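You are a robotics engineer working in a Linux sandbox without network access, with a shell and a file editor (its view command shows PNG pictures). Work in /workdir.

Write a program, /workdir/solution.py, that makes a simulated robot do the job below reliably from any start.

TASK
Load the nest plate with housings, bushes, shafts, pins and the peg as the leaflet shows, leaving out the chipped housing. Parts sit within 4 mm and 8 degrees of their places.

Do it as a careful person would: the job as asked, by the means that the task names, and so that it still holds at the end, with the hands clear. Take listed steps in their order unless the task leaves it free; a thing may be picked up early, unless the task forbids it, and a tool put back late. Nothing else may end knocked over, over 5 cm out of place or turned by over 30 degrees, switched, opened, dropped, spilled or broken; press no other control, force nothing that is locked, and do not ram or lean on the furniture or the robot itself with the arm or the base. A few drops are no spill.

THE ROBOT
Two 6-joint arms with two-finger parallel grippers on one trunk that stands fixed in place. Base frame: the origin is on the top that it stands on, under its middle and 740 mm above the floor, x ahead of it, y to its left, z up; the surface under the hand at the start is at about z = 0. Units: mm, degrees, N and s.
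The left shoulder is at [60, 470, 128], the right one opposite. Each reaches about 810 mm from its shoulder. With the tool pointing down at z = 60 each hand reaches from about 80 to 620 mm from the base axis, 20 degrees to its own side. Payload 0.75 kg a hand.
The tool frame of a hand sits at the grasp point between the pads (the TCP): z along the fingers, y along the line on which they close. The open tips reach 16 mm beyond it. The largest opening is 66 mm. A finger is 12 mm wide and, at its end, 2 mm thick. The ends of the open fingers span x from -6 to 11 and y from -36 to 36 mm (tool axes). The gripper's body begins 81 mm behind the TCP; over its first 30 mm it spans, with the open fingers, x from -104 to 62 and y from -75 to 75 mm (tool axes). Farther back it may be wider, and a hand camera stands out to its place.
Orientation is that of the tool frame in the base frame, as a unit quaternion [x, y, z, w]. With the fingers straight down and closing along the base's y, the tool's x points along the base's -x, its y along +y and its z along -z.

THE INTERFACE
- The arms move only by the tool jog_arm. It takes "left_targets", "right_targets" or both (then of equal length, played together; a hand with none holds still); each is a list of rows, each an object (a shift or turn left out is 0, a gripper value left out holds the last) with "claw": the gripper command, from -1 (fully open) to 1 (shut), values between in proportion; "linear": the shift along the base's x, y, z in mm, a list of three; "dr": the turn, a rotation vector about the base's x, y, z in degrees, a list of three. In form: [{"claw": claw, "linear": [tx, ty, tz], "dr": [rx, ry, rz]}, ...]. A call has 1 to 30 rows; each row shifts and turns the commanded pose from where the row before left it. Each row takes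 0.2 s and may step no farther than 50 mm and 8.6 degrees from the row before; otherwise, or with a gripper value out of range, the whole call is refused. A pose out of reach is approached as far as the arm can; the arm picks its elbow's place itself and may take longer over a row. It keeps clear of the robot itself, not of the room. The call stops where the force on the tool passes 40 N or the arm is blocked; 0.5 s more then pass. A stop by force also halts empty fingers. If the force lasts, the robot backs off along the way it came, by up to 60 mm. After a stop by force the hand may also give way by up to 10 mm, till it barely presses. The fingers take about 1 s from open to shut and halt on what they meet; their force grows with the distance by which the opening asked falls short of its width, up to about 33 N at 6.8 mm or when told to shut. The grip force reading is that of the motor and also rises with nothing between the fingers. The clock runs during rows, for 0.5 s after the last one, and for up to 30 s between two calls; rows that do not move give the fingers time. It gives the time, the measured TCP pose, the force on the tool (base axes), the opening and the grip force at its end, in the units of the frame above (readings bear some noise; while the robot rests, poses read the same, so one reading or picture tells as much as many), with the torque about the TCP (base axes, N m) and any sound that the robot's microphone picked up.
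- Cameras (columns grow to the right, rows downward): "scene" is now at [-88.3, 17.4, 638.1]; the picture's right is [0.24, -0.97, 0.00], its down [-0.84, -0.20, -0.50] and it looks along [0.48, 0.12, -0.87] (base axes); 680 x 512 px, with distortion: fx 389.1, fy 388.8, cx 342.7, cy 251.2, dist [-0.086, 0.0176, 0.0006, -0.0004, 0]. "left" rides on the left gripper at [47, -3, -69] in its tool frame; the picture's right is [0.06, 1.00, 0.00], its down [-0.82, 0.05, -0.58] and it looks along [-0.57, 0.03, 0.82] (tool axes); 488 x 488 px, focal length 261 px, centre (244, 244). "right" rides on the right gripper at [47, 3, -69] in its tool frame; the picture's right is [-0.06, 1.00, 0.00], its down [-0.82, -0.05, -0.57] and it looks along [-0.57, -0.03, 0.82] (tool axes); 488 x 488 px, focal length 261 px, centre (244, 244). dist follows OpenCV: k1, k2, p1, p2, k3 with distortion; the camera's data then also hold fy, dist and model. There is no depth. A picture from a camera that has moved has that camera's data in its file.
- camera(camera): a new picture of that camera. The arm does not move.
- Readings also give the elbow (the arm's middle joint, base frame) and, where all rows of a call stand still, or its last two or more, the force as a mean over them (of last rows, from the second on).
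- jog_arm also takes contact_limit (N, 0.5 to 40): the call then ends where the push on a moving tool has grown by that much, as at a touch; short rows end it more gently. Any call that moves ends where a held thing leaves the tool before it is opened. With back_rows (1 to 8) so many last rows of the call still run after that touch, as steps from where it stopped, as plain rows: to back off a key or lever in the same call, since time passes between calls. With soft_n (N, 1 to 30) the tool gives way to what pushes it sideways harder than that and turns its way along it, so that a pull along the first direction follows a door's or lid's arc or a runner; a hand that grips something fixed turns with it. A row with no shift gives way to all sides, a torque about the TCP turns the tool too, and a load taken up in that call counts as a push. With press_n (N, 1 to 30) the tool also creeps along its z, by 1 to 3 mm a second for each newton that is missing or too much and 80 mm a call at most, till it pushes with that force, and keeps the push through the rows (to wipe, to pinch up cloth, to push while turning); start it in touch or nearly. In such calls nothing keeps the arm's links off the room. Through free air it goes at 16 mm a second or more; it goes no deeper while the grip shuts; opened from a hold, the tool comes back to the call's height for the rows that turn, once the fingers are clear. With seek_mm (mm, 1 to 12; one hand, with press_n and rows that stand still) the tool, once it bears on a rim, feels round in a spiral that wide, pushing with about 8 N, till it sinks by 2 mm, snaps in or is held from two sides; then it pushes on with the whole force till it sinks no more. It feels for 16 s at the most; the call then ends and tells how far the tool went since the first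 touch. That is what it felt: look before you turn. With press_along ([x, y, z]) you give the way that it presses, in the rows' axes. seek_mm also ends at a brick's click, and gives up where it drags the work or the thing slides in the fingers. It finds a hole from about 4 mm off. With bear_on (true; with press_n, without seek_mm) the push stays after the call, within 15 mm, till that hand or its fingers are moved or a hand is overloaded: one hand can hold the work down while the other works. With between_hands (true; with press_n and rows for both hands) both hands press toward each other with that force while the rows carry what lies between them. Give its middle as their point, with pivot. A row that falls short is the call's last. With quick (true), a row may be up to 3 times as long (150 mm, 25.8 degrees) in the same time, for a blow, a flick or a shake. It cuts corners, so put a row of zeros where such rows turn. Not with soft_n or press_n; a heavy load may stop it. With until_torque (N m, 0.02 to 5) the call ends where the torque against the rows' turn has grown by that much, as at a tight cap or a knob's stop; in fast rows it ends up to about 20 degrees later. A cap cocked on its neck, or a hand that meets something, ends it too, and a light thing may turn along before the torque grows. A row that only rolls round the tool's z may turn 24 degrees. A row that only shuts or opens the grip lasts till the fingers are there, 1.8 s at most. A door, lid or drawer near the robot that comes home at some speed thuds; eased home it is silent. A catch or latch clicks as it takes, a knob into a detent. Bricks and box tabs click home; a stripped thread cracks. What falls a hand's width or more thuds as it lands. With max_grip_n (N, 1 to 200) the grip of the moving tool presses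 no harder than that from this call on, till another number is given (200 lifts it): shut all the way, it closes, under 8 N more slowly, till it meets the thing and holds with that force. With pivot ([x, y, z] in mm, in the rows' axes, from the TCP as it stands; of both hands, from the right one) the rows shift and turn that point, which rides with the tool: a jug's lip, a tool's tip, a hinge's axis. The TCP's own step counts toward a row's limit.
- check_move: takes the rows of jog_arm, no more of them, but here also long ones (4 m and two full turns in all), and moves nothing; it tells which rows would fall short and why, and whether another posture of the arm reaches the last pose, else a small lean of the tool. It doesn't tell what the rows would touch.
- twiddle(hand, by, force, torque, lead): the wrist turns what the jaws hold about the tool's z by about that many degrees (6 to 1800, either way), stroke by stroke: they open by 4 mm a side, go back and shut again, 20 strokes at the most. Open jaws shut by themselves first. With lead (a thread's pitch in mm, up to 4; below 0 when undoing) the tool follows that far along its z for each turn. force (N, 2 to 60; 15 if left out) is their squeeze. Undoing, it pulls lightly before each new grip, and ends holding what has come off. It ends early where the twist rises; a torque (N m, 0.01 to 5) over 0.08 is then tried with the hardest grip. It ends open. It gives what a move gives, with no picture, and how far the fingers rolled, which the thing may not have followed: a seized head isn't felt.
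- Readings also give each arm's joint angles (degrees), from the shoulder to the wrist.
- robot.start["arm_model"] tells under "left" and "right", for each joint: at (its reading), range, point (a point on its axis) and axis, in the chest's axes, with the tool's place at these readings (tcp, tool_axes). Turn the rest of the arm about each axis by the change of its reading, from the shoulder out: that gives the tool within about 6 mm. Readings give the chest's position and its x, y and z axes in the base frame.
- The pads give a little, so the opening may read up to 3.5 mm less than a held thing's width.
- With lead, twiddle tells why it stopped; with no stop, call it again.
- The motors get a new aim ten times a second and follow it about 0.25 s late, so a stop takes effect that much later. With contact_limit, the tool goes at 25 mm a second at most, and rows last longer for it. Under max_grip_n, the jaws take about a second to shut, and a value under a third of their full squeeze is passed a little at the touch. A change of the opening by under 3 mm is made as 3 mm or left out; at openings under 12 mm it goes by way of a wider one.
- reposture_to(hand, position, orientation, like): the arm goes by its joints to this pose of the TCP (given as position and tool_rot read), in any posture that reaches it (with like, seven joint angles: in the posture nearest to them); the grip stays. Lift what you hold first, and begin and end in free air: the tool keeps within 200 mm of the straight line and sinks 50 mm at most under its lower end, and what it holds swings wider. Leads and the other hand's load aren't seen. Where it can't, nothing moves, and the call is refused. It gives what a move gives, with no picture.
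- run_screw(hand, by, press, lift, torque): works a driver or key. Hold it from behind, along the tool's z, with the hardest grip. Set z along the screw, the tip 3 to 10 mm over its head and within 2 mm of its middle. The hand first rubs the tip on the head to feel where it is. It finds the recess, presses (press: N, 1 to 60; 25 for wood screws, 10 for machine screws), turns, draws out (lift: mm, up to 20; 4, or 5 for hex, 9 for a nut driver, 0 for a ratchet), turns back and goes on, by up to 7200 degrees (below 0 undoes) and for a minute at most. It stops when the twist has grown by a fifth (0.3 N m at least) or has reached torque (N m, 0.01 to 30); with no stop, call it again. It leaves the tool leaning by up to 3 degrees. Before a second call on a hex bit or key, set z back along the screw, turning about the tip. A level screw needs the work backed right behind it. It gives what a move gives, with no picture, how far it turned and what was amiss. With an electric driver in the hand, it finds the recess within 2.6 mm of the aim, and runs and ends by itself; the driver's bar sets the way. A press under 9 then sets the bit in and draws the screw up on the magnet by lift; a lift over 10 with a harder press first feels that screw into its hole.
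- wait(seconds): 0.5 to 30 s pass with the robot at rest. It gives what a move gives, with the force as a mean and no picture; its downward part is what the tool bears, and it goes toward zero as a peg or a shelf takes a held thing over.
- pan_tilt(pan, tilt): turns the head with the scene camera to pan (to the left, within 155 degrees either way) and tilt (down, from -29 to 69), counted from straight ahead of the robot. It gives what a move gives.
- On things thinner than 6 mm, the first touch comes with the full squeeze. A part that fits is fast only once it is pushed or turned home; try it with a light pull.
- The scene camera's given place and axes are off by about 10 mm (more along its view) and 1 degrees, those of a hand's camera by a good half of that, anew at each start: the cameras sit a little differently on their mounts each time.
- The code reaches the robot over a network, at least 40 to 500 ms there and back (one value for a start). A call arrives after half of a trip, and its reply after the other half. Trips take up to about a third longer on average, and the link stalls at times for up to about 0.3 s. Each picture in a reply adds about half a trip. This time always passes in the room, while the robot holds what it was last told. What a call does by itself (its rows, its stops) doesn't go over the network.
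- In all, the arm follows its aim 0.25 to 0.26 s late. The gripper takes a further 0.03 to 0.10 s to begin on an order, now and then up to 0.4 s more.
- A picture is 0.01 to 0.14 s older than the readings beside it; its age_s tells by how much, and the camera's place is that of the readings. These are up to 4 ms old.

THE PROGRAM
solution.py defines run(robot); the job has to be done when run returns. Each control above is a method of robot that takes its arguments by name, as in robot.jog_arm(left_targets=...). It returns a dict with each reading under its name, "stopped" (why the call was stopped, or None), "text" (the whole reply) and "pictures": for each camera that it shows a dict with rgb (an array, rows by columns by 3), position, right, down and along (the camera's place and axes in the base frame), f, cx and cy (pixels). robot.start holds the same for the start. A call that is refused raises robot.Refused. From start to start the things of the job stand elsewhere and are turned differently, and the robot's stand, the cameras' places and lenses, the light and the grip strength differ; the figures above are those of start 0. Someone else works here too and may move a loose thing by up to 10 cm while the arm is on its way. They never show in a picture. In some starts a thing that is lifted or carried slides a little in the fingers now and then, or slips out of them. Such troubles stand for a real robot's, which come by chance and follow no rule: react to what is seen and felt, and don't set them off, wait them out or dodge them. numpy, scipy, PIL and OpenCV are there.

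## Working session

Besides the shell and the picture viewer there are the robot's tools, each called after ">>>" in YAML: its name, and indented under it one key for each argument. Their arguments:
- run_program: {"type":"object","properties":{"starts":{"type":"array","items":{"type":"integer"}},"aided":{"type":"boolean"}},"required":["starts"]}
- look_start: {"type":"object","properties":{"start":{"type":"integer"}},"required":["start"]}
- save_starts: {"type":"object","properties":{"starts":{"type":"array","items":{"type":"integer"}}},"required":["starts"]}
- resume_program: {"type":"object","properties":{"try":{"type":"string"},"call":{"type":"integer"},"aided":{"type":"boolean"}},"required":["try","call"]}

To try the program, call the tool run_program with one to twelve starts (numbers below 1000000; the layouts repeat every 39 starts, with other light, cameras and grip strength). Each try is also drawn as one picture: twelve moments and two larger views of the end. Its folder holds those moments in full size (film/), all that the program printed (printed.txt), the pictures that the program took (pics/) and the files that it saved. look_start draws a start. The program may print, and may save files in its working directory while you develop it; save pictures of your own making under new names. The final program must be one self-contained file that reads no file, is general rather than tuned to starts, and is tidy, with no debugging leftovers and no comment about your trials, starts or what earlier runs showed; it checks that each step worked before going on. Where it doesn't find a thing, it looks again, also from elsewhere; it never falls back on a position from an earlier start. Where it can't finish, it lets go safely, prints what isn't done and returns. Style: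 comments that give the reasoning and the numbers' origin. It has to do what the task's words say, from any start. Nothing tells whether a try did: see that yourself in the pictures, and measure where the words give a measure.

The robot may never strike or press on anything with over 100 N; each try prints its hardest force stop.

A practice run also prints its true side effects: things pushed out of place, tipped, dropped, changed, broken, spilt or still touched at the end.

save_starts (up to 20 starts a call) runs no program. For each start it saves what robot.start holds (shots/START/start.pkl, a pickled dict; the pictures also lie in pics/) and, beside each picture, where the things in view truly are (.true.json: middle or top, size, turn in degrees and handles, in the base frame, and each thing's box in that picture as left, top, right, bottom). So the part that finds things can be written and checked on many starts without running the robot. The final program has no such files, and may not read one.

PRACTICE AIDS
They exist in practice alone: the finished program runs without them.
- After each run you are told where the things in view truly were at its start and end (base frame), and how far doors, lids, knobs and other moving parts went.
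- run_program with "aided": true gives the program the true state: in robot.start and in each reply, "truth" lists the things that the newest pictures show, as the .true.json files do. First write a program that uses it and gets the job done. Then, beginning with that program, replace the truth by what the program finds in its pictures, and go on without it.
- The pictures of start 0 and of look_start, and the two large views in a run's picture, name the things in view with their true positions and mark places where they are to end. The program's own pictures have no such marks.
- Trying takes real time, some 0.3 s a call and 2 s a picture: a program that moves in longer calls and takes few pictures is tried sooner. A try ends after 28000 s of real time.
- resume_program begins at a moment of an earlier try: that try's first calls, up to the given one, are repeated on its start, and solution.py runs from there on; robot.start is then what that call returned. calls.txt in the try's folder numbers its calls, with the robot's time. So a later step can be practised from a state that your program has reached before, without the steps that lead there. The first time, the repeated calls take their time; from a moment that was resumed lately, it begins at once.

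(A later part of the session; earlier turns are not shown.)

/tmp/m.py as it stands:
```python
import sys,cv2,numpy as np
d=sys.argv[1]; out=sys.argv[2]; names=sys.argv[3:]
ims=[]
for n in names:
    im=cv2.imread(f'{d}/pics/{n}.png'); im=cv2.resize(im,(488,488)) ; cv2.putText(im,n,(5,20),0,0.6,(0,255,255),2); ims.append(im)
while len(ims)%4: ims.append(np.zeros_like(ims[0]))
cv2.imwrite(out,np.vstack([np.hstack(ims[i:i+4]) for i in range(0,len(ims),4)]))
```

>>> run_program:
  starts: [403,406,312,313,314,315,316,317,318,319,320,321]
  aided: true

```text
start 403: the program ran to its end; ended at 923 s after 492 calls; force stops 0; side effects: none; picture: runs/030_start403/film.png
truly, at the start (base frame, mm): printed housing middle [314.0, 335.0, 10.0], turned -111.0 degrees; printed housing middle [148.0, 249.0, 12.0], turned -29.0 degrees; flanged bush middle [177.0, 8.0, 11.0], turned 103.0 degrees; steel shaft middle [364.0, -128.0, 38.0], turned -85.0 degrees; thick pin middle [505.0, -37.0, 29.0], turned -65.0 degrees; printed housing middle [601.0, 397.0, 10.0], turned -15.0 degrees; printed housing middle [382.0, 466.0, 12.0], turned 37.0 degrees; flanged bush middle [642.0, -224.0, 11.0], turned 38.0 degrees; steel shaft middle [368.0, -184.0, 38.0], turned -85.0 degrees; thick pin middle [411.0, -383.0, 29.0], turned -64.0 degrees; printed housing middle [473.0, 514.0, 10.0], turned -9.0 degrees; printed housing middle [464.0, 132.0, 12.0], turned 45.0 degrees; flanged bush middle [86.0, -66.0, 11.0], turned -165.0 degrees; steel shaft middle [373.0, -240.0, 38.0], turned -85.0 degrees; thick pin middle [224.0, -188.0, 29.0], turned -85.0 degrees; ready peg middle [228.0, -115.0, 17.0], turned -113.0 degrees
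truly, at the end (base frame, mm): printed housing middle [367.0, 211.0, 24.0], turned -90.0 degrees; printed housing middle [283.0, 211.0, 26.0], turned -90.0 degrees; flanged bush middle [367.0, 210.0, 31.0], turned 134.0 degrees; steel shaft middle [282.0, 128.0, 47.0], turned -55.0 degrees; thick pin middle [367.0, 129.0, 43.0], turned -4.0 degrees; printed housing middle [369.0, 41.0, 24.0], turned -90.0 degrees; printed housing middle [283.0, 42.0, 26.0], turned -90.0 degrees; flanged bush middle [370.0, 41.0, 31.0], turned 68.0 degrees; steel shaft middle [368.0, 210.0, 47.0], turned 19.0 degrees; thick pin middle [243.0, -175.0, 12.0], turned 58.0 degrees; printed housing middle [282.0, 128.0, 24.0], turned -90.0 degrees; printed housing middle [367.0, 128.0, 26.0], turned 90.0 degrees; flanged bush middle [282.0, 128.0, 31.0], turned -134.0 degrees; steel shaft middle [370.0, 41.0, 47.0], turned -25.0 degrees; thick pin middle [283.0, 43.0, 43.0], turned -71.0 degrees; ready peg middle [228.0, -115.0, 17.0], turned -113.0 degrees
[492] Not done: no pin is seated in B1.
[492] Not done: no peg is seated in READY.

start 406: the program ran to its end; ended at 1479 s after 650 calls; force stops 0; side effects: none; picture: runs/030_start406/film.png
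truly, at the start (base frame, mm): printed housing middle [468.0, 37.0, 10.0], turned 41.0 degrees; printed housing middle [527.0, 272.0, 12.0], turned 103.0 degrees; flanged bush middle [561.0, -450.0, 11.0], turned 29.0 degrees; steel shaft middle [269.0, -269.0, 38.0], turned -86.0 degrees; thick pin middle [487.0, -495.0, 29.0], turned -7.0 degrees; printed housing middle [310.0, 195.0, 10.0], turned 42.0 degrees; printed housing middle [342.0, 288.0, 12.0], turned 25.0 degrees; flanged bush middle [92.0, -253.0, 11.0], turned -81.0 degrees; steel shaft middle [272.0, -325.0, 38.0], turned -86.0 degrees; thick pin middle [406.0, -258.0, 29.0], turned 16.0 degrees; printed housing middle [504.0, 410.0, 10.0], turned 102.0 degrees; printed housing middle [140.0, 301.0, 12.0], turned 100.0 degrees; flanged bush middle [166.0, -282.0, 11.0], turned -25.0 degrees; steel shaft middle [276.0, -381.0, 38.0], turned -86.0 degrees; thick pin middle [569.0, -309.0, 29.0], turned -37.0 degrees; ready peg middle [386.0, -348.0, 17.0], turned 145.0 degrees
truly, at the end (base frame, mm): printed housing middle [367.0, -108.0, 24.0], turned 90.0 degrees; printed housing middle [283.0, -107.0, 26.0], turned 90.0 degrees; flanged bush middle [368.0, -109.0, 31.0], turned 74.0 degrees; steel shaft middle [367.0, -109.0, 47.0], turned -87.0 degrees; thick pin middle [284.0, -106.0, 43.0], turned 50.0 degrees; printed housing middle [282.0, -23.0, 24.0], turned 90.0 degrees; printed housing middle [368.0, -23.0, 26.0], turned 90.0 degrees; flanged bush middle [283.0, -22.0, 31.0], turned -79.0 degrees; steel shaft middle [368.0, 64.0, 47.0], turned -56.0 degrees; thick pin middle [283.0, 64.0, 43.0], turned 44.0 degrees; printed housing middle [368.0, 63.0, 24.0], turned 90.0 degrees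; printed housing middle [283.0, 63.0, 26.0], turned 90.0 degrees; flanged bush middle [368.0, 64.0, 31.0], turned 48.0 degrees; steel shaft middle [283.0, -22.0, 47.0], turned -72.0 degrees; thick pin middle [368.0, -22.0, 43.0], turned -49.0 degrees; ready peg middle [368.0, -182.0, 35.0], turned 145.0 degrees
[650] The plate is loaded.

start 312: the program ran to its end; ended at 1045 s after 563 calls; force stops 0; side effects: none; picture: runs/030_start312/film.png
truly, at the start (base frame, mm): printed housing middle [150.0, 164.0, 10.0], turned -85.0 degrees; printed housing middle [142.0, 308.0, 12.0], turned -177.0 degrees; flanged bush middle [398.0, -336.0, 11.0], turned -54.0 degrees; steel shaft middle [280.0, -134.0, 38.0], turned -88.0 degrees; thick pin middle [143.0, -186.0, 29.0], turned 103.0 degrees; printed housing middle [217.0, 497.0, 10.0], turned -12.0 degrees; printed housing middle [297.0, 577.0, 12.0], turned -9.0 degrees; flanged bush middle [515.0, 100.0, 11.0], turned 11.0 degrees; steel shaft middle [282.0, -190.0, 38.0], turned -88.0 degrees; thick pin middle [468.0, -8.0, 29.0], turned -134.0 degrees; printed housing middle [422.0, 501.0, 10.0], turned 55.0 degrees; printed housing middle [484.0, 201.0, 12.0], turned -175.0 degrees; flanged bush middle [373.0, -58.0, 11.0], turned 105.0 degrees; steel shaft middle [284.0, -246.0, 38.0], turned -88.0 degrees; thick pin middle [431.0, 45.0, 29.0], turned -13.0 degrees; ready peg middle [192.0, -57.0, 17.0], turned 63.0 degrees
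truly, at the end (base frame, mm): printed housing middle [281.0, 178.0, 24.0], turned -90.0 degrees; printed housing middle [282.0, 261.0, 26.0], turned -90.0 degrees; flanged bush middle [369.0, 94.0, 31.0], turned -26.0 degrees; steel shaft middle [369.0, 261.0, 47.0], turned -43.0 degrees; thick pin middle [283.0, 91.0, 43.0], turned 107.0 degrees; printed housing middle [368.0, 93.0, 24.0], turned 90.0 degrees; printed housing middle [367.0, 176.0, 26.0], turned -90.0 degrees; flanged bush middle [281.0, 179.0, 31.0], turned -5.0 degrees; steel shaft middle [281.0, 179.0, 47.0], turned -18.0 degrees; thick pin middle [282.0, 261.0, 43.0], turned -134.0 degrees; printed housing middle [369.0, 261.0, 24.0], turned 90.0 degrees; printed housing middle [283.0, 91.0, 26.0], turned 90.0 degrees; flanged bush middle [368.0, 261.0, 31.0], turned 135.0 degrees; steel shaft middle [369.0, 94.0, 47.0], turned -43.0 degrees; thick pin middle [367.0, 176.0, 43.0], turned -58.0 degrees; ready peg middle [368.0, 17.0, 35.0], turned 77.0 degrees
[563] The plate is loaded.

start 313: the program ran to its end; ended at 1744 s after 820 calls; force stops 0; side effects: none; picture: runs/030_start313/film.png
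truly, at the start (base frame, mm): printed housing middle [215.0, 155.0, 10.0], turned 143.0 degrees; printed housing middle [115.0, 281.0, 12.0], turned 36.0 degrees; flanged bush middle [639.0, -284.0, 11.0], turned -65.0 degrees; steel shaft middle [259.0, -273.0, 38.0], turned -97.0 degrees; thick pin middle [608.0, -425.0, 29.0], turned -121.0 degrees; printed housing middle [235.0, 465.0, 10.0], turned 11.0 degrees; printed housing middle [326.0, 334.0, 12.0], turned -112.0 degrees; flanged bush middle [514.0, -98.0, 11.0], turned -152.0 degrees; steel shaft middle [252.0, -329.0, 38.0], turned -97.0 degrees; thick pin middle [660.0, -196.0, 29.0], turned 168.0 degrees; printed housing middle [297.0, 204.0, 10.0], turned -97.0 degrees; printed housing middle [427.0, 444.0, 12.0], turned 129.0 degrees; flanged bush middle [366.0, -502.0, 11.0], turned 9.0 degrees; steel shaft middle [245.0, -384.0, 38.0], turned -97.0 degrees; thick pin middle [531.0, -291.0, 29.0], turned -113.0 degrees; ready peg middle [452.0, -272.0, 17.0], turned 162.0 degrees
truly, at the end (base frame, mm): 
[820] The plate is loaded.

start 314: the program ran to its end; ended at 1125 s after 575 calls; force stops 0; side effects: none; picture: runs/030_start314/film.png
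truly, at the start (base frame, mm): printed housing middle [381.0, 569.0, 10.0], turned 87.0 degrees; printed housing middle [208.0, 476.0, 12.0], turned -28.0 degrees; flanged bush middle [390.0, 183.0, 11.0], turned 82.0 degrees; steel shaft middle [268.0, -84.0, 38.0], turned -99.0 degrees; thick pin middle [319.0, 0.0, 29.0], turned -10.0 degrees; printed housing middle [297.0, 447.0, 12.0], turned 86.0 degrees; flanged bush middle [516.0, -69.0, 11.0], turned 110.0 degrees; steel shaft middle [259.0, -140.0, 38.0], turned -99.0 degrees; thick pin middle [107.0, -163.0, 29.0], turned 25.0 degrees; printed housing middle [491.0, 502.0, 10.0], turned 166.0 degrees; printed housing middle [450.0, 699.0, 12.0], turned 20.0 degrees; flanged bush middle [445.0, -17.0, 11.0], turned 109.0 degrees; steel shaft middle [250.0, -195.0, 38.0], turned -99.0 degrees; thick pin middle [379.0, -103.0, 29.0], turned -135.0 degrees; ready peg middle [182.0, -19.0, 17.0], turned -153.0 degrees; pin stand middle [283.0, -144.0, 10.0], turned -99.0 degrees
truly, at the end (base frame, mm): printed housing middle [317.0, 143.0, 24.0], turned 90.0 degrees; printed housing middle [233.0, 143.0, 26.0], turned -90.0 degrees; flanged bush middle [231.0, 228.0, 31.0], turned 19.0 degrees; steel shaft middle [316.0, 142.0, 47.0], turned -84.0 degrees; thick pin middle [318.0, 226.0, 43.0], turned 5.0 degrees; printed housing middle [232.0, 228.0, 24.0], turned 90.0 degrees; printed housing middle [232.0, 311.0, 26.0], turned 90.0 degrees; flanged bush middle [316.0, 143.0, 31.0], turned 129.0 degrees; steel shaft middle [231.0, 229.0, 47.0], turned -87.0 degrees; thick pin middle [232.0, 310.0, 43.0], turned 69.0 degrees; printed housing middle [319.0, 312.0, 24.0], turned -90.0 degrees; printed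 housing middle [318.0, 226.0, 26.0], turned -90.0 degrees; flanged bush middle [320.0, 312.0, 31.0], turned 124.0 degrees; steel shaft middle [320.0, 311.0, 47.0], turned -55.0 degrees; thick pin middle [234.0, 144.0, 43.0], turned -105.0 degrees; ready peg middle [318.0, 68.0, 35.0], turned -108.0 degrees
[575] The plate is loaded.

start 315: the program ran to its end; ended at 956 s after 543 calls; force stops 0; side effects: none; picture: runs/030_start315/film.png
truly, at the start (base frame, mm): printed housing middle [469.0, 387.0, 10.0], turned -98.0 degrees; printed housing middle [231.0, 326.0, 12.0], turned 50.0 degrees; flanged bush middle [465.0, 44.0, 11.0], turned -46.0 degrees; steel shaft middle [294.0, -195.0, 38.0], turned -83.0 degrees; thick pin middle [163.0, 57.0, 29.0], turned -107.0 degrees; printed housing middle [471.0, 179.0, 10.0], turned 173.0 degrees; printed housing middle [124.0, 289.0, 12.0], turned -150.0 degrees; flanged bush middle [161.0, -348.0, 11.0], turned 133.0 degrees; steel shaft middle [301.0, -250.0, 38.0], turned -83.0 degrees; thick pin middle [449.0, -113.0, 29.0], turned -117.0 degrees; printed housing middle [85.0, 157.0, 10.0], turned 84.0 degrees; printed housing middle [352.0, 342.0, 12.0], turned 172.0 degrees; flanged bush middle [551.0, -302.0, 11.0], turned -73.0 degrees; steel shaft middle [308.0, -306.0, 38.0], turned -83.0 degrees; thick pin middle [218.0, -248.0, 29.0], turned 68.0 degrees; ready peg middle [132.0, -186.0, 17.0], turned -5.0 degrees
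truly, at the end (base frame, mm): printed housing middle [369.0, 162.0, 24.0], turned -90.0 degrees; printed housing middle [367.0, 77.0, 26.0], turned 89.0 degrees; flanged bush middle [369.0, 161.0, 31.0], turned -45.0 degrees; steel shaft middle [369.0, 162.0, 47.0], turned -22.0 degrees; thick pin middle [282.0, 162.0, 43.0], turned -76.0 degrees; printed housing middle [368.0, -8.0, 24.0], turned 89.0 degrees; printed housing middle [283.0, 162.0, 26.0], turned -89.0 degrees; flanged bush middle [282.0, 76.0, 31.0], turned -7.0 degrees; steel shaft middle [283.0, 76.0, 47.0], turned -66.0 degrees; thick pin middle [282.0, -8.0, 43.0], turned -72.0 degrees; printed housing middle [282.0, 76.0, 24.0], turned 90.0 degrees; printed housing middle [283.0, -7.0, 26.0], turned 90.0 degrees; flanged bush middle [368.0, -8.0, 31.0], turned -28.0 degrees; steel shaft middle [368.0, -8.0, 47.0], turned -82.0 degrees; thick pin middle [367.0, 77.0, 43.0], turned -40.0 degrees; ready peg middle [368.0, -82.0, 35.0], turned -5.0 degrees
[543] The plate is loaded.

start 316: the program ran to its end; ended at 1029 s after 559 calls; force stops 0; side effects: none; picture: runs/030_start316/film.png
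truly, at the start (base frame, mm): printed housing middle [491.0, 321.0, 10.0], turned -47.0 degrees; printed housing middle [238.0, 331.0, 12.0], turned 22.0 degrees; flanged bush middle [61.0, -74.0, 11.0], turned 122.0 degrees; steel shaft middle [256.0, -298.0, 38.0], turned -94.0 degrees; thick pin middle [382.0, -373.0, 29.0], turned -33.0 degrees; printed housing middle [95.0, 51.0, 10.0], turned 114.0 degrees; printed housing middle [1.0, 223.0, 12.0], turned 16.0 degrees; flanged bush middle [158.0, -167.0, 11.0], turned -78.0 degrees; steel shaft middle [252.0, -353.0, 38.0], turned -94.0 degrees; thick pin middle [318.0, -489.0, 29.0], turned 136.0 degrees; printed housing middle [113.0, 195.0, 10.0], turned 11.0 degrees; printed housing middle [396.0, 347.0, 12.0], turned 152.0 degrees; flanged bush middle [349.0, -211.0, 11.0], turned 39.0 degrees; steel shaft middle [247.0, -409.0, 38.0], turned -94.0 degrees; thick pin middle [414.0, -44.0, 29.0], turned 137.0 degrees; ready peg middle [459.0, -236.0, 17.0], turned -102.0 degrees
truly, at the end (base frame, mm): printed housing middle [232.0, 26.0, 24.0], turned -90.0 degrees; printed housing middle [233.0, 112.0, 26.0], turned -90.0 degrees; flanged bush middle [319.0, 113.0, 31.0], turned 94.0 degrees; steel shaft middle [318.0, 113.0, 47.0], turned -80.0 degrees; thick pin middle [233.0, -57.0, 43.0], turned 12.0 degrees; printed housing middle [319.0, -57.0, 24.0], turned 90.0 degrees; printed housing middle [233.0, -57.0, 26.0], turned 90.0 degrees; flanged bush middle [319.0, -56.0, 31.0], turned -63.0 degrees; steel shaft middle [232.0, 27.0, 47.0], turned -80.0 degrees; thick pin middle [233.0, 113.0, 43.0], turned 9.0 degrees; printed housing middle [318.0, 112.0, 24.0], turned 90.0 degrees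; printed housing middle [318.0, 27.0, 26.0], turned 90.0 degrees; flanged bush middle [232.0, 26.0, 31.0], turned 54.0 degrees; steel shaft middle [319.0, -56.0, 47.0], turned -34.0 degrees; thick pin middle [317.0, 27.0, 43.0], turned 152.0 degrees; ready peg middle [318.0, -132.0, 35.0], turned -90.0 degrees
[559] The plate is loaded.

start 317: the program ran to its end; ended at 1482 s after 770 calls; force stops 0; side effects: none; picture: runs/030_start317/film.png
truly, at the start (base frame, mm): printed housing middle [323.0, 174.0, 10.0], turned 76.0 degrees; printed housing middle [555.0, 332.0, 12.0], turned -47.0 degrees; flanged bush middle [283.0, -259.0, 11.0], turned -12.0 degrees; steel shaft middle [295.0, -361.0, 38.0], turned -94.0 degrees; thick pin middle [377.0, -279.0, 29.0], turned -155.0 degrees; printed housing middle [415.0, 346.0, 10.0], turned -165.0 degrees; printed housing middle [327.0, 445.0, 12.0], turned 62.0 degrees; flanged bush middle [524.0, -502.0, 11.0], turned 10.0 degrees; steel shaft middle [291.0, -417.0, 38.0], turned -94.0 degrees; thick pin middle [98.0, -291.0, 29.0], turned -80.0 degrees; printed housing middle [208.0, 431.0, 10.0], turned -83.0 degrees; printed housing middle [137.0, 269.0, 12.0], turned -112.0 degrees; flanged bush middle [494.0, -240.0, 11.0], turned -17.0 degrees; steel shaft middle [287.0, -472.0, 38.0], turned -94.0 degrees; thick pin middle [657.0, -393.0, 29.0], turned -150.0 degrees; ready peg middle [453.0, 19.0, 17.0], turned 43.0 degrees
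truly, at the end (base frame, mm): printed housing middle [367.0, 63.0, 24.0], turned 90.0 degrees; printed housing middle [282.0, -107.0, 26.0], turned -90.0 degrees; flanged bush middle [367.0, -109.0, 31.0], turned -27.0 degrees; steel shaft middle [283.0, -25.0, 47.0], turned -80.0 degrees; thick pin middle [282.0, -107.0, 43.0], turned -92.0 degrees; printed housing middle [283.0, -24.0, 24.0], turned 90.0 degrees; printed housing middle [282.0, 61.0, 26.0], turned 90.0 degrees; flanged bush middle [283.0, -25.0, 31.0], turned 71.0 degrees; steel shaft middle [368.0, 64.0, 47.0], turned -49.0 degrees; thick pin middle [283.0, 60.0, 43.0], turned 171.0 degrees; printed housing middle [367.0, -109.0, 24.0], turned 91.0 degrees; printed housing middle [367.0, -23.0, 26.0], turned 89.0 degrees; flanged bush middle [367.0, 64.0, 31.0], turned 31.0 degrees; steel shaft middle [367.0, -109.0, 47.0], turned -77.0 degrees; thick pin middle [367.0, -23.0, 43.0], turned -91.0 degrees; ready peg middle [368.0, -182.0, 35.0], turned 0.0 degrees
[770] The plate is loaded.

start 318: the program ran to its end; ended at 1423 s after 768 calls; force stops 0; side effects: none; picture: runs/030_start318/film.png
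truly, at the start (base frame, mm): printed housing middle [355.0, 381.0, 10.0], turned -165.0 degrees; printed housing middle [250.0, 553.0, 12.0], turned 88.0 degrees; flanged bush middle [474.0, -38.0, 11.0], turned 139.0 degrees; steel shaft middle [290.0, -212.0, 38.0], turned -95.0 degrees; thick pin middle [401.0, -192.0, 29.0], turned 8.0 degrees; printed housing middle [376.0, 529.0, 10.0], turned 63.0 degrees; printed housing middle [464.0, 106.0, 12.0], turned 176.0 degrees; flanged bush middle [63.0, -121.0, 11.0], turned -121.0 degrees; steel shaft middle [285.0, -268.0, 38.0], turned -95.0 degrees; thick pin middle [116.0, -65.0, 29.0], turned 118.0 degrees; printed housing middle [532.0, 423.0, 10.0], turned 157.0 degrees; printed housing middle [178.0, 233.0, 12.0], turned 124.0 degrees; flanged bush middle [526.0, -144.0, 11.0], turned -98.0 degrees; steel shaft middle [280.0, -324.0, 38.0], turned -95.0 degrees; thick pin middle [194.0, -73.0, 29.0], turned 163.0 degrees; ready peg middle [315.0, -435.0, 17.0], turned -43.0 degrees
truly, at the end (base frame, mm): printed housing middle [283.0, 78.0, 24.0], turned 90.0 degrees; printed housing middle [368.0, 77.0, 26.0], turned 91.0 degrees; flanged bush middle [283.0, 78.0, 31.0], turned 139.0 degrees; steel shaft middle [283.0, 78.0, 47.0], turned -96.0 degrees; thick pin middle [283.0, -8.0, 43.0], turned 23.0 degrees; printed housing middle [367.0, 161.0, 24.0], turned 90.0 degrees; printed housing middle [282.0, 162.0, 26.0], turned -90.0 degrees; flanged bush middle [367.0, -9.0, 31.0], turned -154.0 degrees; steel shaft middle [367.0, -9.0, 47.0], turned -103.0 degrees; thick pin middle [281.0, 161.0, 43.0], turned 132.0 degrees; printed housing middle [367.0, -9.0, 24.0], turned 90.0 degrees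; printed housing middle [283.0, -8.0, 26.0], turned 90.0 degrees; flanged bush middle [367.0, 161.0, 31.0], turned -143.0 degrees; steel shaft middle [367.0, 161.0, 47.0], turned -21.0 degrees; thick pin middle [368.0, 77.0, 43.0], turned -168.0 degrees; ready peg middle [368.0, -82.0, 35.0], turned 176.0 degrees
[768] The plate is loaded.

start 319: the program ran to its end; ended at 960 s after 549 calls; force stops 0; side effects: none; picture: runs/030_start319/film.png
truly, at the start (base frame, mm): printed housing middle [129.0, 38.0, 10.0], turned -161.0 degrees; printed housing middle [81.0, 255.0, 12.0], turned -55.0 degrees; flanged bush middle [396.0, -230.0, 11.0], turned 54.0 degrees; steel shaft middle [219.0, -272.0, 38.0], turned -92.0 degrees; thick pin middle [113.0, -322.0, 29.0], turned -88.0 degrees; printed housing middle [273.0, 408.0, 10.0], turned -28.0 degrees; printed housing middle [456.0, 517.0, 12.0], turned -3.0 degrees; flanged bush middle [332.0, -465.0, 11.0], turned 41.0 degrees; steel shaft middle [217.0, -327.0, 38.0], turned -92.0 degrees; thick pin middle [434.0, -147.0, 29.0], turned -62.0 degrees; printed housing middle [431.0, 390.0, 10.0], turned 16.0 degrees; printed housing middle [168.0, 296.0, 12.0], turned 90.0 degrees; flanged bush middle [356.0, -353.0, 11.0], turned 164.0 degrees; steel shaft middle [214.0, -383.0, 38.0], turned -92.0 degrees; thick pin middle [125.0, -112.0, 29.0], turned 111.0 degrees; ready peg middle [385.0, 10.0, 17.0], turned -171.0 degrees
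truly, at the end (base frame, mm): printed housing middle [319.0, -58.0, 24.0], turned -90.0 degrees; printed housing middle [233.0, -58.0, 26.0], turned -90.0 degrees; flanged bush middle [319.0, 114.0, 31.0], turned 87.0 degrees; steel shaft middle [319.0, 114.0, 47.0], turned -78.0 degrees; thick pin middle [233.0, -58.0, 43.0], turned -86.0 degrees; printed housing middle [231.0, 27.0, 24.0], turned -90.0 degrees; printed housing middle [232.0, 111.0, 26.0], turned -90.0 degrees; flanged bush middle [320.0, -58.0, 31.0], turned 103.0 degrees; steel shaft middle [320.0, -58.0, 47.0], turned -77.0 degrees; thick pin middle [317.0, 26.0, 43.0], turned -47.0 degrees; printed housing middle [319.0, 113.0, 24.0], turned -90.0 degrees; printed housing middle [318.0, 26.0, 26.0], turned 90.0 degrees; flanged bush middle [232.0, 27.0, 31.0], turned -121.0 degrees; steel shaft middle [232.0, 27.0, 47.0], turned -46.0 degrees; thick pin middle [232.0, 112.0, 43.0], turned 142.0 degrees; ready peg middle [318.0, -132.0, 35.0], turned 147.0 degrees
[549] The plate is loaded.

start 320: the program ran to its end; ended at 1704 s after 772 calls; force stops 0; side effects: none; picture: runs/030_start320/film.png
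truly, at the start (base frame, mm): printed housing middle [96.0, 97.0, 10.0], turned -179.0 degrees; printed housing middle [142.0, 613.0, 12.0], turned 97.0 degrees; flanged bush middle [105.0, -41.0, 11.0], turned 45.0 degrees; steel shaft middle [198.0, -149.0, 38.0], turned -89.0 degrees; thick pin middle [536.0, -74.0, 29.0], turned -101.0 degrees; printed housing middle [285.0, 505.0, 10.0], turned 26.0 degrees; printed housing middle [566.0, 526.0, 12.0], turned -31.0 degrees; flanged bush middle [174.0, -42.0, 11.0], turned 109.0 degrees; steel shaft middle [200.0, -205.0, 38.0], turned -89.0 degrees; thick pin middle [362.0, -225.0, 29.0], turned 18.0 degrees; printed housing middle [194.0, 384.0, 10.0], turned 133.0 degrees; printed housing middle [59.0, 245.0, 12.0], turned -142.0 degrees; flanged bush middle [316.0, -359.0, 11.0], turned -163.0 degrees; steel shaft middle [201.0, -261.0, 38.0], turned -89.0 degrees; thick pin middle [441.0, -252.0, 29.0], turned 101.0 degrees; ready peg middle [446.0, 117.0, 17.0], turned 126.0 degrees
truly, at the end (base frame, mm): printed housing middle [318.0, 93.0, 24.0], turned -90.0 degrees; printed housing middle [232.0, 91.0, 26.0], turned 90.0 degrees; flanged bush middle [319.0, 94.0, 31.0], turned 101.0 degrees; steel shaft middle [318.0, 263.0, 47.0], turned -56.0 degrees; thick pin middle [319.0, 177.0, 43.0], turned -26.0 degrees; printed housing middle [233.0, 176.0, 24.0], turned -90.0 degrees; printed housing middle [233.0, 261.0, 26.0], turned -90.0 degrees; flanged bush middle [318.0, 264.0, 31.0], turned 154.0 degrees; steel shaft middle [233.0, 176.0, 47.0], turned -18.0 degrees; thick pin middle [233.0, 261.0, 43.0], turned -38.0 degrees; printed housing middle [318.0, 263.0, 24.0], turned -90.0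 degrees; printed housing middle [319.0, 177.0, 26.0], turned -90.0 degrees; flanged bush middle [233.0, 176.0, 31.0], turned 13.0 degrees; steel shaft middle [319.0, 94.0, 47.0], turned -87.0 degrees; thick pin middle [232.0, 92.0, 43.0], turned 146.0 degrees; ready peg middle [318.0, 18.0, 35.0], turned -178.0 degrees
[772] The plate is loaded.

start 321: the program ran to its end; ended at 1203 s after 580 calls; force stops 0; side effects: none; picture: runs/030_start321/film.png
truly, at the start (base frame, mm): printed housing middle [210.0, 387.0, 10.0], turned -125.0 degrees; printed housing middle [227.0, 532.0, 12.0], turned 70.0 degrees; flanged bush middle [194.0, -357.0, 11.0], turned -45.0 degrees; steel shaft middle [212.0, -159.0, 38.0], turned -88.0 degrees; thick pin middle [79.0, -141.0, 29.0], turned -96.0 degrees; printed housing middle [356.0, 503.0, 10.0], turned -92.0 degrees; printed housing middle [369.0, 616.0, 12.0], turned -15.0 degrees; flanged bush middle [131.0, 40.0, 11.0], turned 144.0 degrees; steel shaft middle [214.0, -215.0, 38.0], turned -88.0 degrees; thick pin middle [404.0, -128.0, 29.0], turned -107.0 degrees; printed housing middle [460.0, 487.0, 10.0], turned 163.0 degrees; printed housing middle [410.0, 60.0, 12.0], turned -27.0 degrees; flanged bush middle [138.0, -78.0, 11.0], turned -34.0 degrees; steel shaft middle [216.0, -271.0, 38.0], turned -88.0 degrees; thick pin middle [360.0, -388.0, 29.0], turned 124.0 degrees; ready peg middle [340.0, -141.0, 17.0], turned -18.0 degrees
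truly, at the end (base frame, mm): printed housing middle [318.0, 211.0, 24.0], turned 90.0 degrees; printed housing middle [318.0, 128.0, 26.0], turned 90.0 degrees; flanged bush middle [317.0, 41.0, 31.0], turned -165.0 degrees; steel shaft middle [317.0, 211.0, 47.0], turned -58.0 degrees; thick pin middle [232.0, 210.0, 43.0], turned -21.0 degrees; printed housing middle [318.0, 41.0, 24.0], turned -90.0 degrees; printed housing middle [232.0, 211.0, 26.0], turned -90.0 degrees; flanged bush middle [318.0, 211.0, 31.0], turned -140.0 degrees; steel shaft middle [317.0, 42.0, 47.0], turned -124.0 degrees; thick pin middle [317.0, 128.0, 43.0], turned -77.0 degrees; printed housing middle [232.0, 127.0, 24.0], turned 90.0 degrees; printed housing middle [231.0, 43.0, 26.0], turned -90.0 degrees; flanged bush middle [231.0, 128.0, 31.0], turned -18.0 degrees; steel shaft middle [231.0, 128.0, 47.0], turned -51.0 degrees; thick pin middle [231.0, 43.0, 43.0], turned -160.0 degrees; ready peg middle [318.0, -32.0, 35.0], turned -32.0 degrees
[580] The plate is loaded.
```

```bash
cd /workdir; tail -50 runs/030_start403/trace.txt | cut -c1-220; ls runs/030_start403/pics | grep png | tail -70 | tr '\n' ' '
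```

```text
[416]   found [ 245.  -175.1   14.2] lean 86.39 0.71 cpu 10.56
[422] hunt pin [ 245.  -175.1    0. ] 3
[422]   found [ 243.7 -176.1   12.8] lean 89.38 0.32 cpu 11.15
[422] pin right [ 223.9 -190.4] -> B3
[424]   plan 1.45 [325.8  59.5  43.6   0.5  15. ] [561.8  66.4  57.8   9.   15. ]
[426]   close look [-0.1  0.   0. ] 0.84
[428]   descend 2 [0.5 1.3 1.1]
[429]   grasp miss [ 0.1 -0.4  0.4]
[430]   width 23.60
[434]   held [ 0.  -0.1  0.6 -0.6  0.2  0. ] 0.95 87
[434]   host [ 0.4 -0.8  0. ] 0.94 118
[436]   held [-0.3 -0.   0.9 -0.6  0.1 -0.2] 0.91 87
[436]   host [ 0.4 -0.3  0. ] 0.74 111
[438]   held [-0.3 -0.   0.9 -0.6  0.  -0.2] 0.87 87
[438]   host [-0.  0.  0.] 0.71 106
[439]   descend 1 [-0.1  0.3  0.5]
[440]   plunge [-0.3  0.3  0.8]
[441]   plunge [ 1.1  0.  -2.1]
[442]   plunge [0.6 0.5 1.4]
[446]   host [ 0.5 -0.2  0. ] 0.77 86
[446]   seen pin B3 [ 0.2  0.3  0.2 -0.3  0.6 -0. ] 0.86 [1.]
[446] pin right [508.6 -36. ] -> [170.   0.]
[448]   plan 5.73 [623.   44.   44.6   1.   30. ] [482.4  76.8  44.6  -1.8  30. ]
[450]   close look [0.2 0.1 0.3] 0.64
[451]   descend 1 [-1.2  0.8 -1. ]
[452]   grasp miss [-1.   0.9 -0.7]
[453]   width 23.80
[458]   held [-1.  -0.1  0.9  0.1  0.  -0.1] 0.91 98
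[464]   set down [-0.8 -0.6  0.2] 0.25 0.90
[464] pin left [170.5   0.1] -> A2
[467]   plan 0.01 [487.  -76.7  42.    1.9   0. ] [466.1 -47.7  56.2   3.    0. ]
[469]   close look [ 0.4  1.2 -0. ] 0.49
[470]   descend 1 [ 0.2  0.1 -0.9]
[471]   grasp miss [ 0.8  0.4 -0.5]
[472]   width 23.60
[476]   held [ 0.1  0.   0.2 -0.3 -0.  -0.1] 0.94 81
[476]   host [-0.4  0.2  0. ] 0.94 99
[478]   held [ 0.1  0.1  0.2 -0.3  0.  -0.3] 0.90 81
[478]   host [-0.2  0.2  0. ] 0.98 99
[480]   held [ 0.1  0.1  0.1 -0.3  0.  -0.2] 0.98 81
[480]   host [ 0.1 -0.2  0. ] 0.90 94
[484]   descend 3 [ 0.2 -0.2  4.4]
[485]   plunge [-0.9  1.7  0.4]
[486]   plunge [-2.1  1.5  0.2]
[487]   plunge [-1.9  1.5  1.1]
[491]   host [-1.5  0.3  0. ] 0.90 83
[491]   seen pin A2 [ 1.9  1.4  0.2  0.8 -1.1  0. ] 0.86 [1.]
[492] PRINT Not done: no pin is seated in B1.
[492] PRINT Not done: no peg is seated in READY.
[492] real 1386.86 cpu 113.61
266_right.png 274_right.png 276_right.png 278_right.png 284_right.png 286_right.png 289_right.png 301_right.png 303_right.png 306_right.png 309_left.png 312_left.png 314_left.png 316_left.png 318_left.png 320_left.png 326_right.png 334_right.png 341_right.png 345_left.png 347_left.png 355_left.png 357_left.png 359_left.png 367_left.png 370_right.png 372_right.png 380_right.png 382_right.png 384_right.png 397_right.png 399_right.png 401_right.png 409_right.png 411_right.png 413_right.png 423_right.png 425_right.png 427_right.png 439_right.png 441_right.png 443_right.png 446_left.png 448_left.png 451_left.png 454_scene.png 456_scene.png 458_scene.png 460_right.png 462_right.png 464_right.png 466_right.png 468_right.png 470_right.png 473_right.png 475_right.png 483_right.png 485_right.png 487_right.png 495_right.png 498_right.png 500_right.png 508_right.png 514_right.png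 517_left.png 519_left.png 527_left.png 529_left.png 531_left.png 542_left.png 
```

View /workdir/runs/030_start403/film.png

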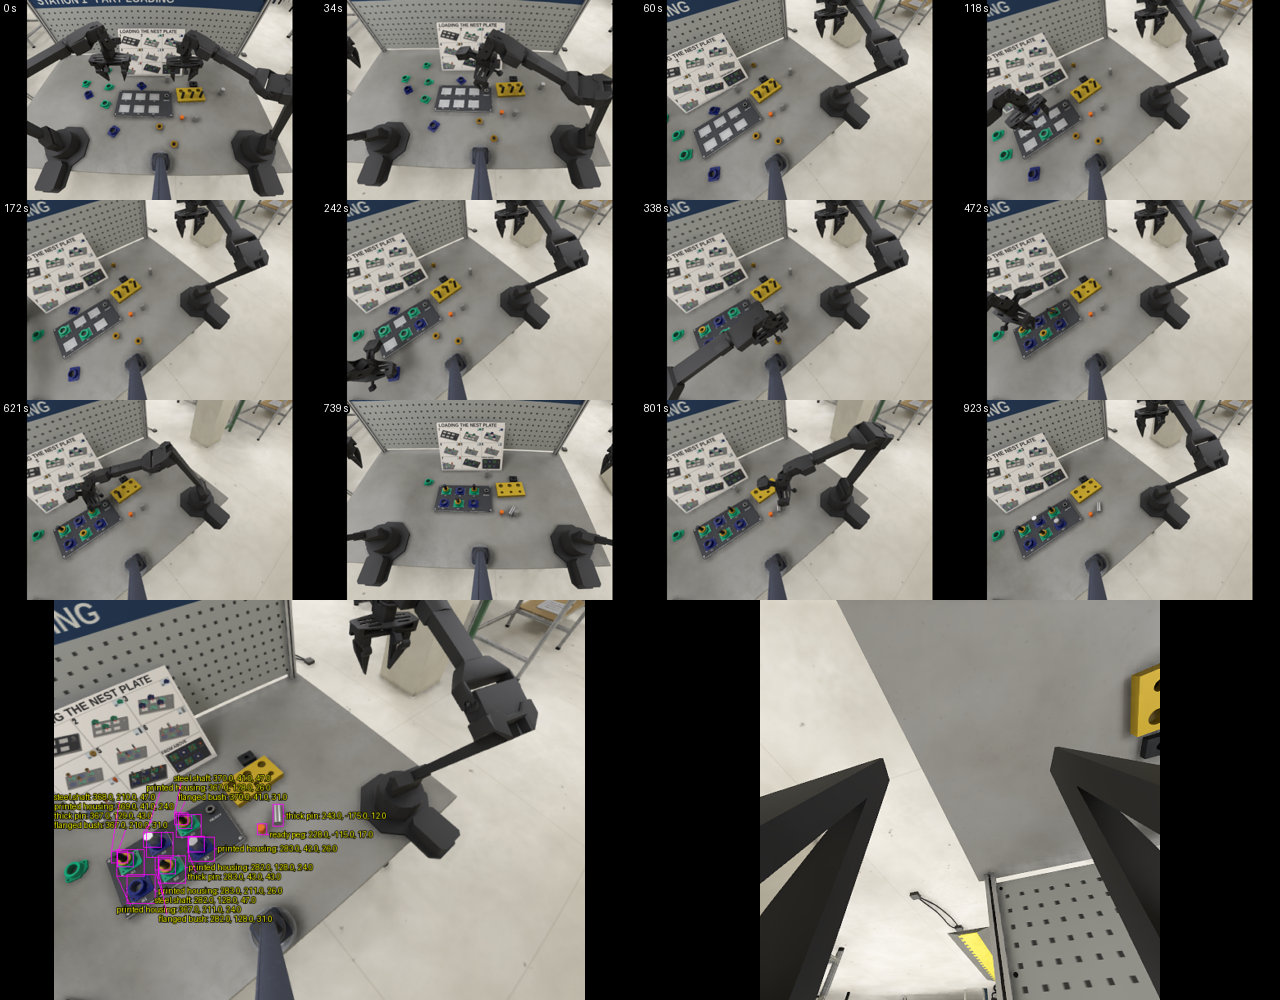

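```bash
cd /workdir && grep -n "" runs/030_start403/trace.txt | awk -F'[][]' '$2>=355 && $2<=423' | cut -d: -f2- | cut -c1-200; python3 /tmp/m.py runs/030_start403 /tmp/a.png 439_right 441_right 443_right 460_right 462_right 464_right 466_right 468_right 470_right 473_right 456_scene 458_scene
```

```text
[356]   close look [-0.1 -0.1  0. ] 0.82
[358]   descend 2 [ 0.5  0.  -0.2]
[359]   grasp miss [-0.3 -0.4  0.2]
[360]   width 14.80
[364]   held [ 0.2  0.1  0.9  0.1 -0.7 -0. ] 0.93 60
[364]   host [ 1.1 -0.9 -0. ] 1.00 64
[366]   held [-0.   0.2  0.9 -0.2 -1.2 -0.1] 0.98 61
[366]   host [-0.3 -0.3 -0. ] 0.81 68
[368]   held [ 0.1  0.1  0.9 -0.1 -0.8  0.2] 0.97 61
[368]   host [ 0.5 -0.1 -0. ] 0.82 68
[370]   descend 2 [ 0.2 -0.6 -0.7]
[371]   plunge [-0.3 -0.2  1.4]
[372]   plunge [-0.1  0.2  1.9]
[373]   plunge [ 0.  -0.1  0.9]
[377]   host [ 0.1  0.7 -0. ] 0.87 54
[377]   seen shaft B2 [-3.   0.8  0.7  0.2  1.5  0. ] 0.88 [1.]
[377] pin right [ 413.5 -383.1] -> B3
[379]   plan 1.45 [365.8  13.9  43.6   1.1  15. ] [561.6  66.4  57.8   9.   15. ]
[381]   close look [0.6 0.1 0.1] 0.73
[382]   descend 1 [-0.8 -1.2  0.2]
[383]   grasp miss [-1.2  0.5 -1.2]
[384]   width 23.60
[388] DROP pin [328.4  -5.2  92.7] 0.00
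[388] PRINT Looking again: injected drop.
[396] hunt pin [328.4  -5.2   0. ] 3
[396]   seen pin A2 [-1.5  1.2 -0.3 -0.  -0.1  0. ] 0.36 [0.  1.  0.2]
[396]   seen pin B3 [ 0.1  0.8 -1.8  0.4  0.4  0. ] 0.35 [1. 1. 1.]
[396]   found [273.6  50.6  37.2] lean 65.01 0.01 cpu 11.68
[403] review 3
[403]   seen green housing A1 [-0.8  0.3  0.1  0.1  0.  -0.1] 0.96 [0.4 0.5 0.3]
[403]   seen shaft A1 [-2.1  1.7 -0.7  1.6  1.4 -0. ] 0.84 [0.6 1.  0.9]
[403]   seen blue housing A2 [ 0.8 -0.7 -0.2  0.   0.1 -0.4] 0.86 [1.  0.9 1. ]
[403]   seen green housing A3 [-0.2 -1.3  0.6  0.1 -0.1 -0.1] 0.94 [0.4 0.4 0.3]
[403]   seen shaft A3 [-0.5  0.2 -1.1  0.8 -0.5 -0. ] 0.75 [1.  1.  0.7]
[403]   seen blue housing B1 [-1.  -0.5 -0.2  0.   0.1 -0.2] 0.83 [1.  0.8 0.5]
[403]   seen green housing B2 [ 0.9  0.4 -0.  -0.  -0.1  0.2] 0.98 [0.4 0.6 0.5]
[403]   seen shaft B2 [ 2.3 -0.3 -1.5 -0.4 -1.8  0. ] 0.77 [0.8 1.  1. ]
[403]   seen blue housing B3 [ 0.9 -0.4 -0.1  0.   0.1  0.7] 0.93 [1.  0.6 1. ]
[406] leaflet [563.   72.8] 0.37 0.79
[416] hunt pin [250 -60   0] 3
[416]   seen pin B3 [-1.2  0.8 -0.4  0.1 -0.3 -0. ] 0.38 [0.  1.  0.5]
[416]   found [ 245.  -175.1   14.2] lean 86.39 0.71 cpu 10.56
[422] hunt pin [ 245.  -175.1    0. ] 3
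[422]   found [ 243.7 -176.1   12.8] lean 89.38 0.32 cpu 11.15
[422] pin right [ 223.9 -190.4] -> B3
```

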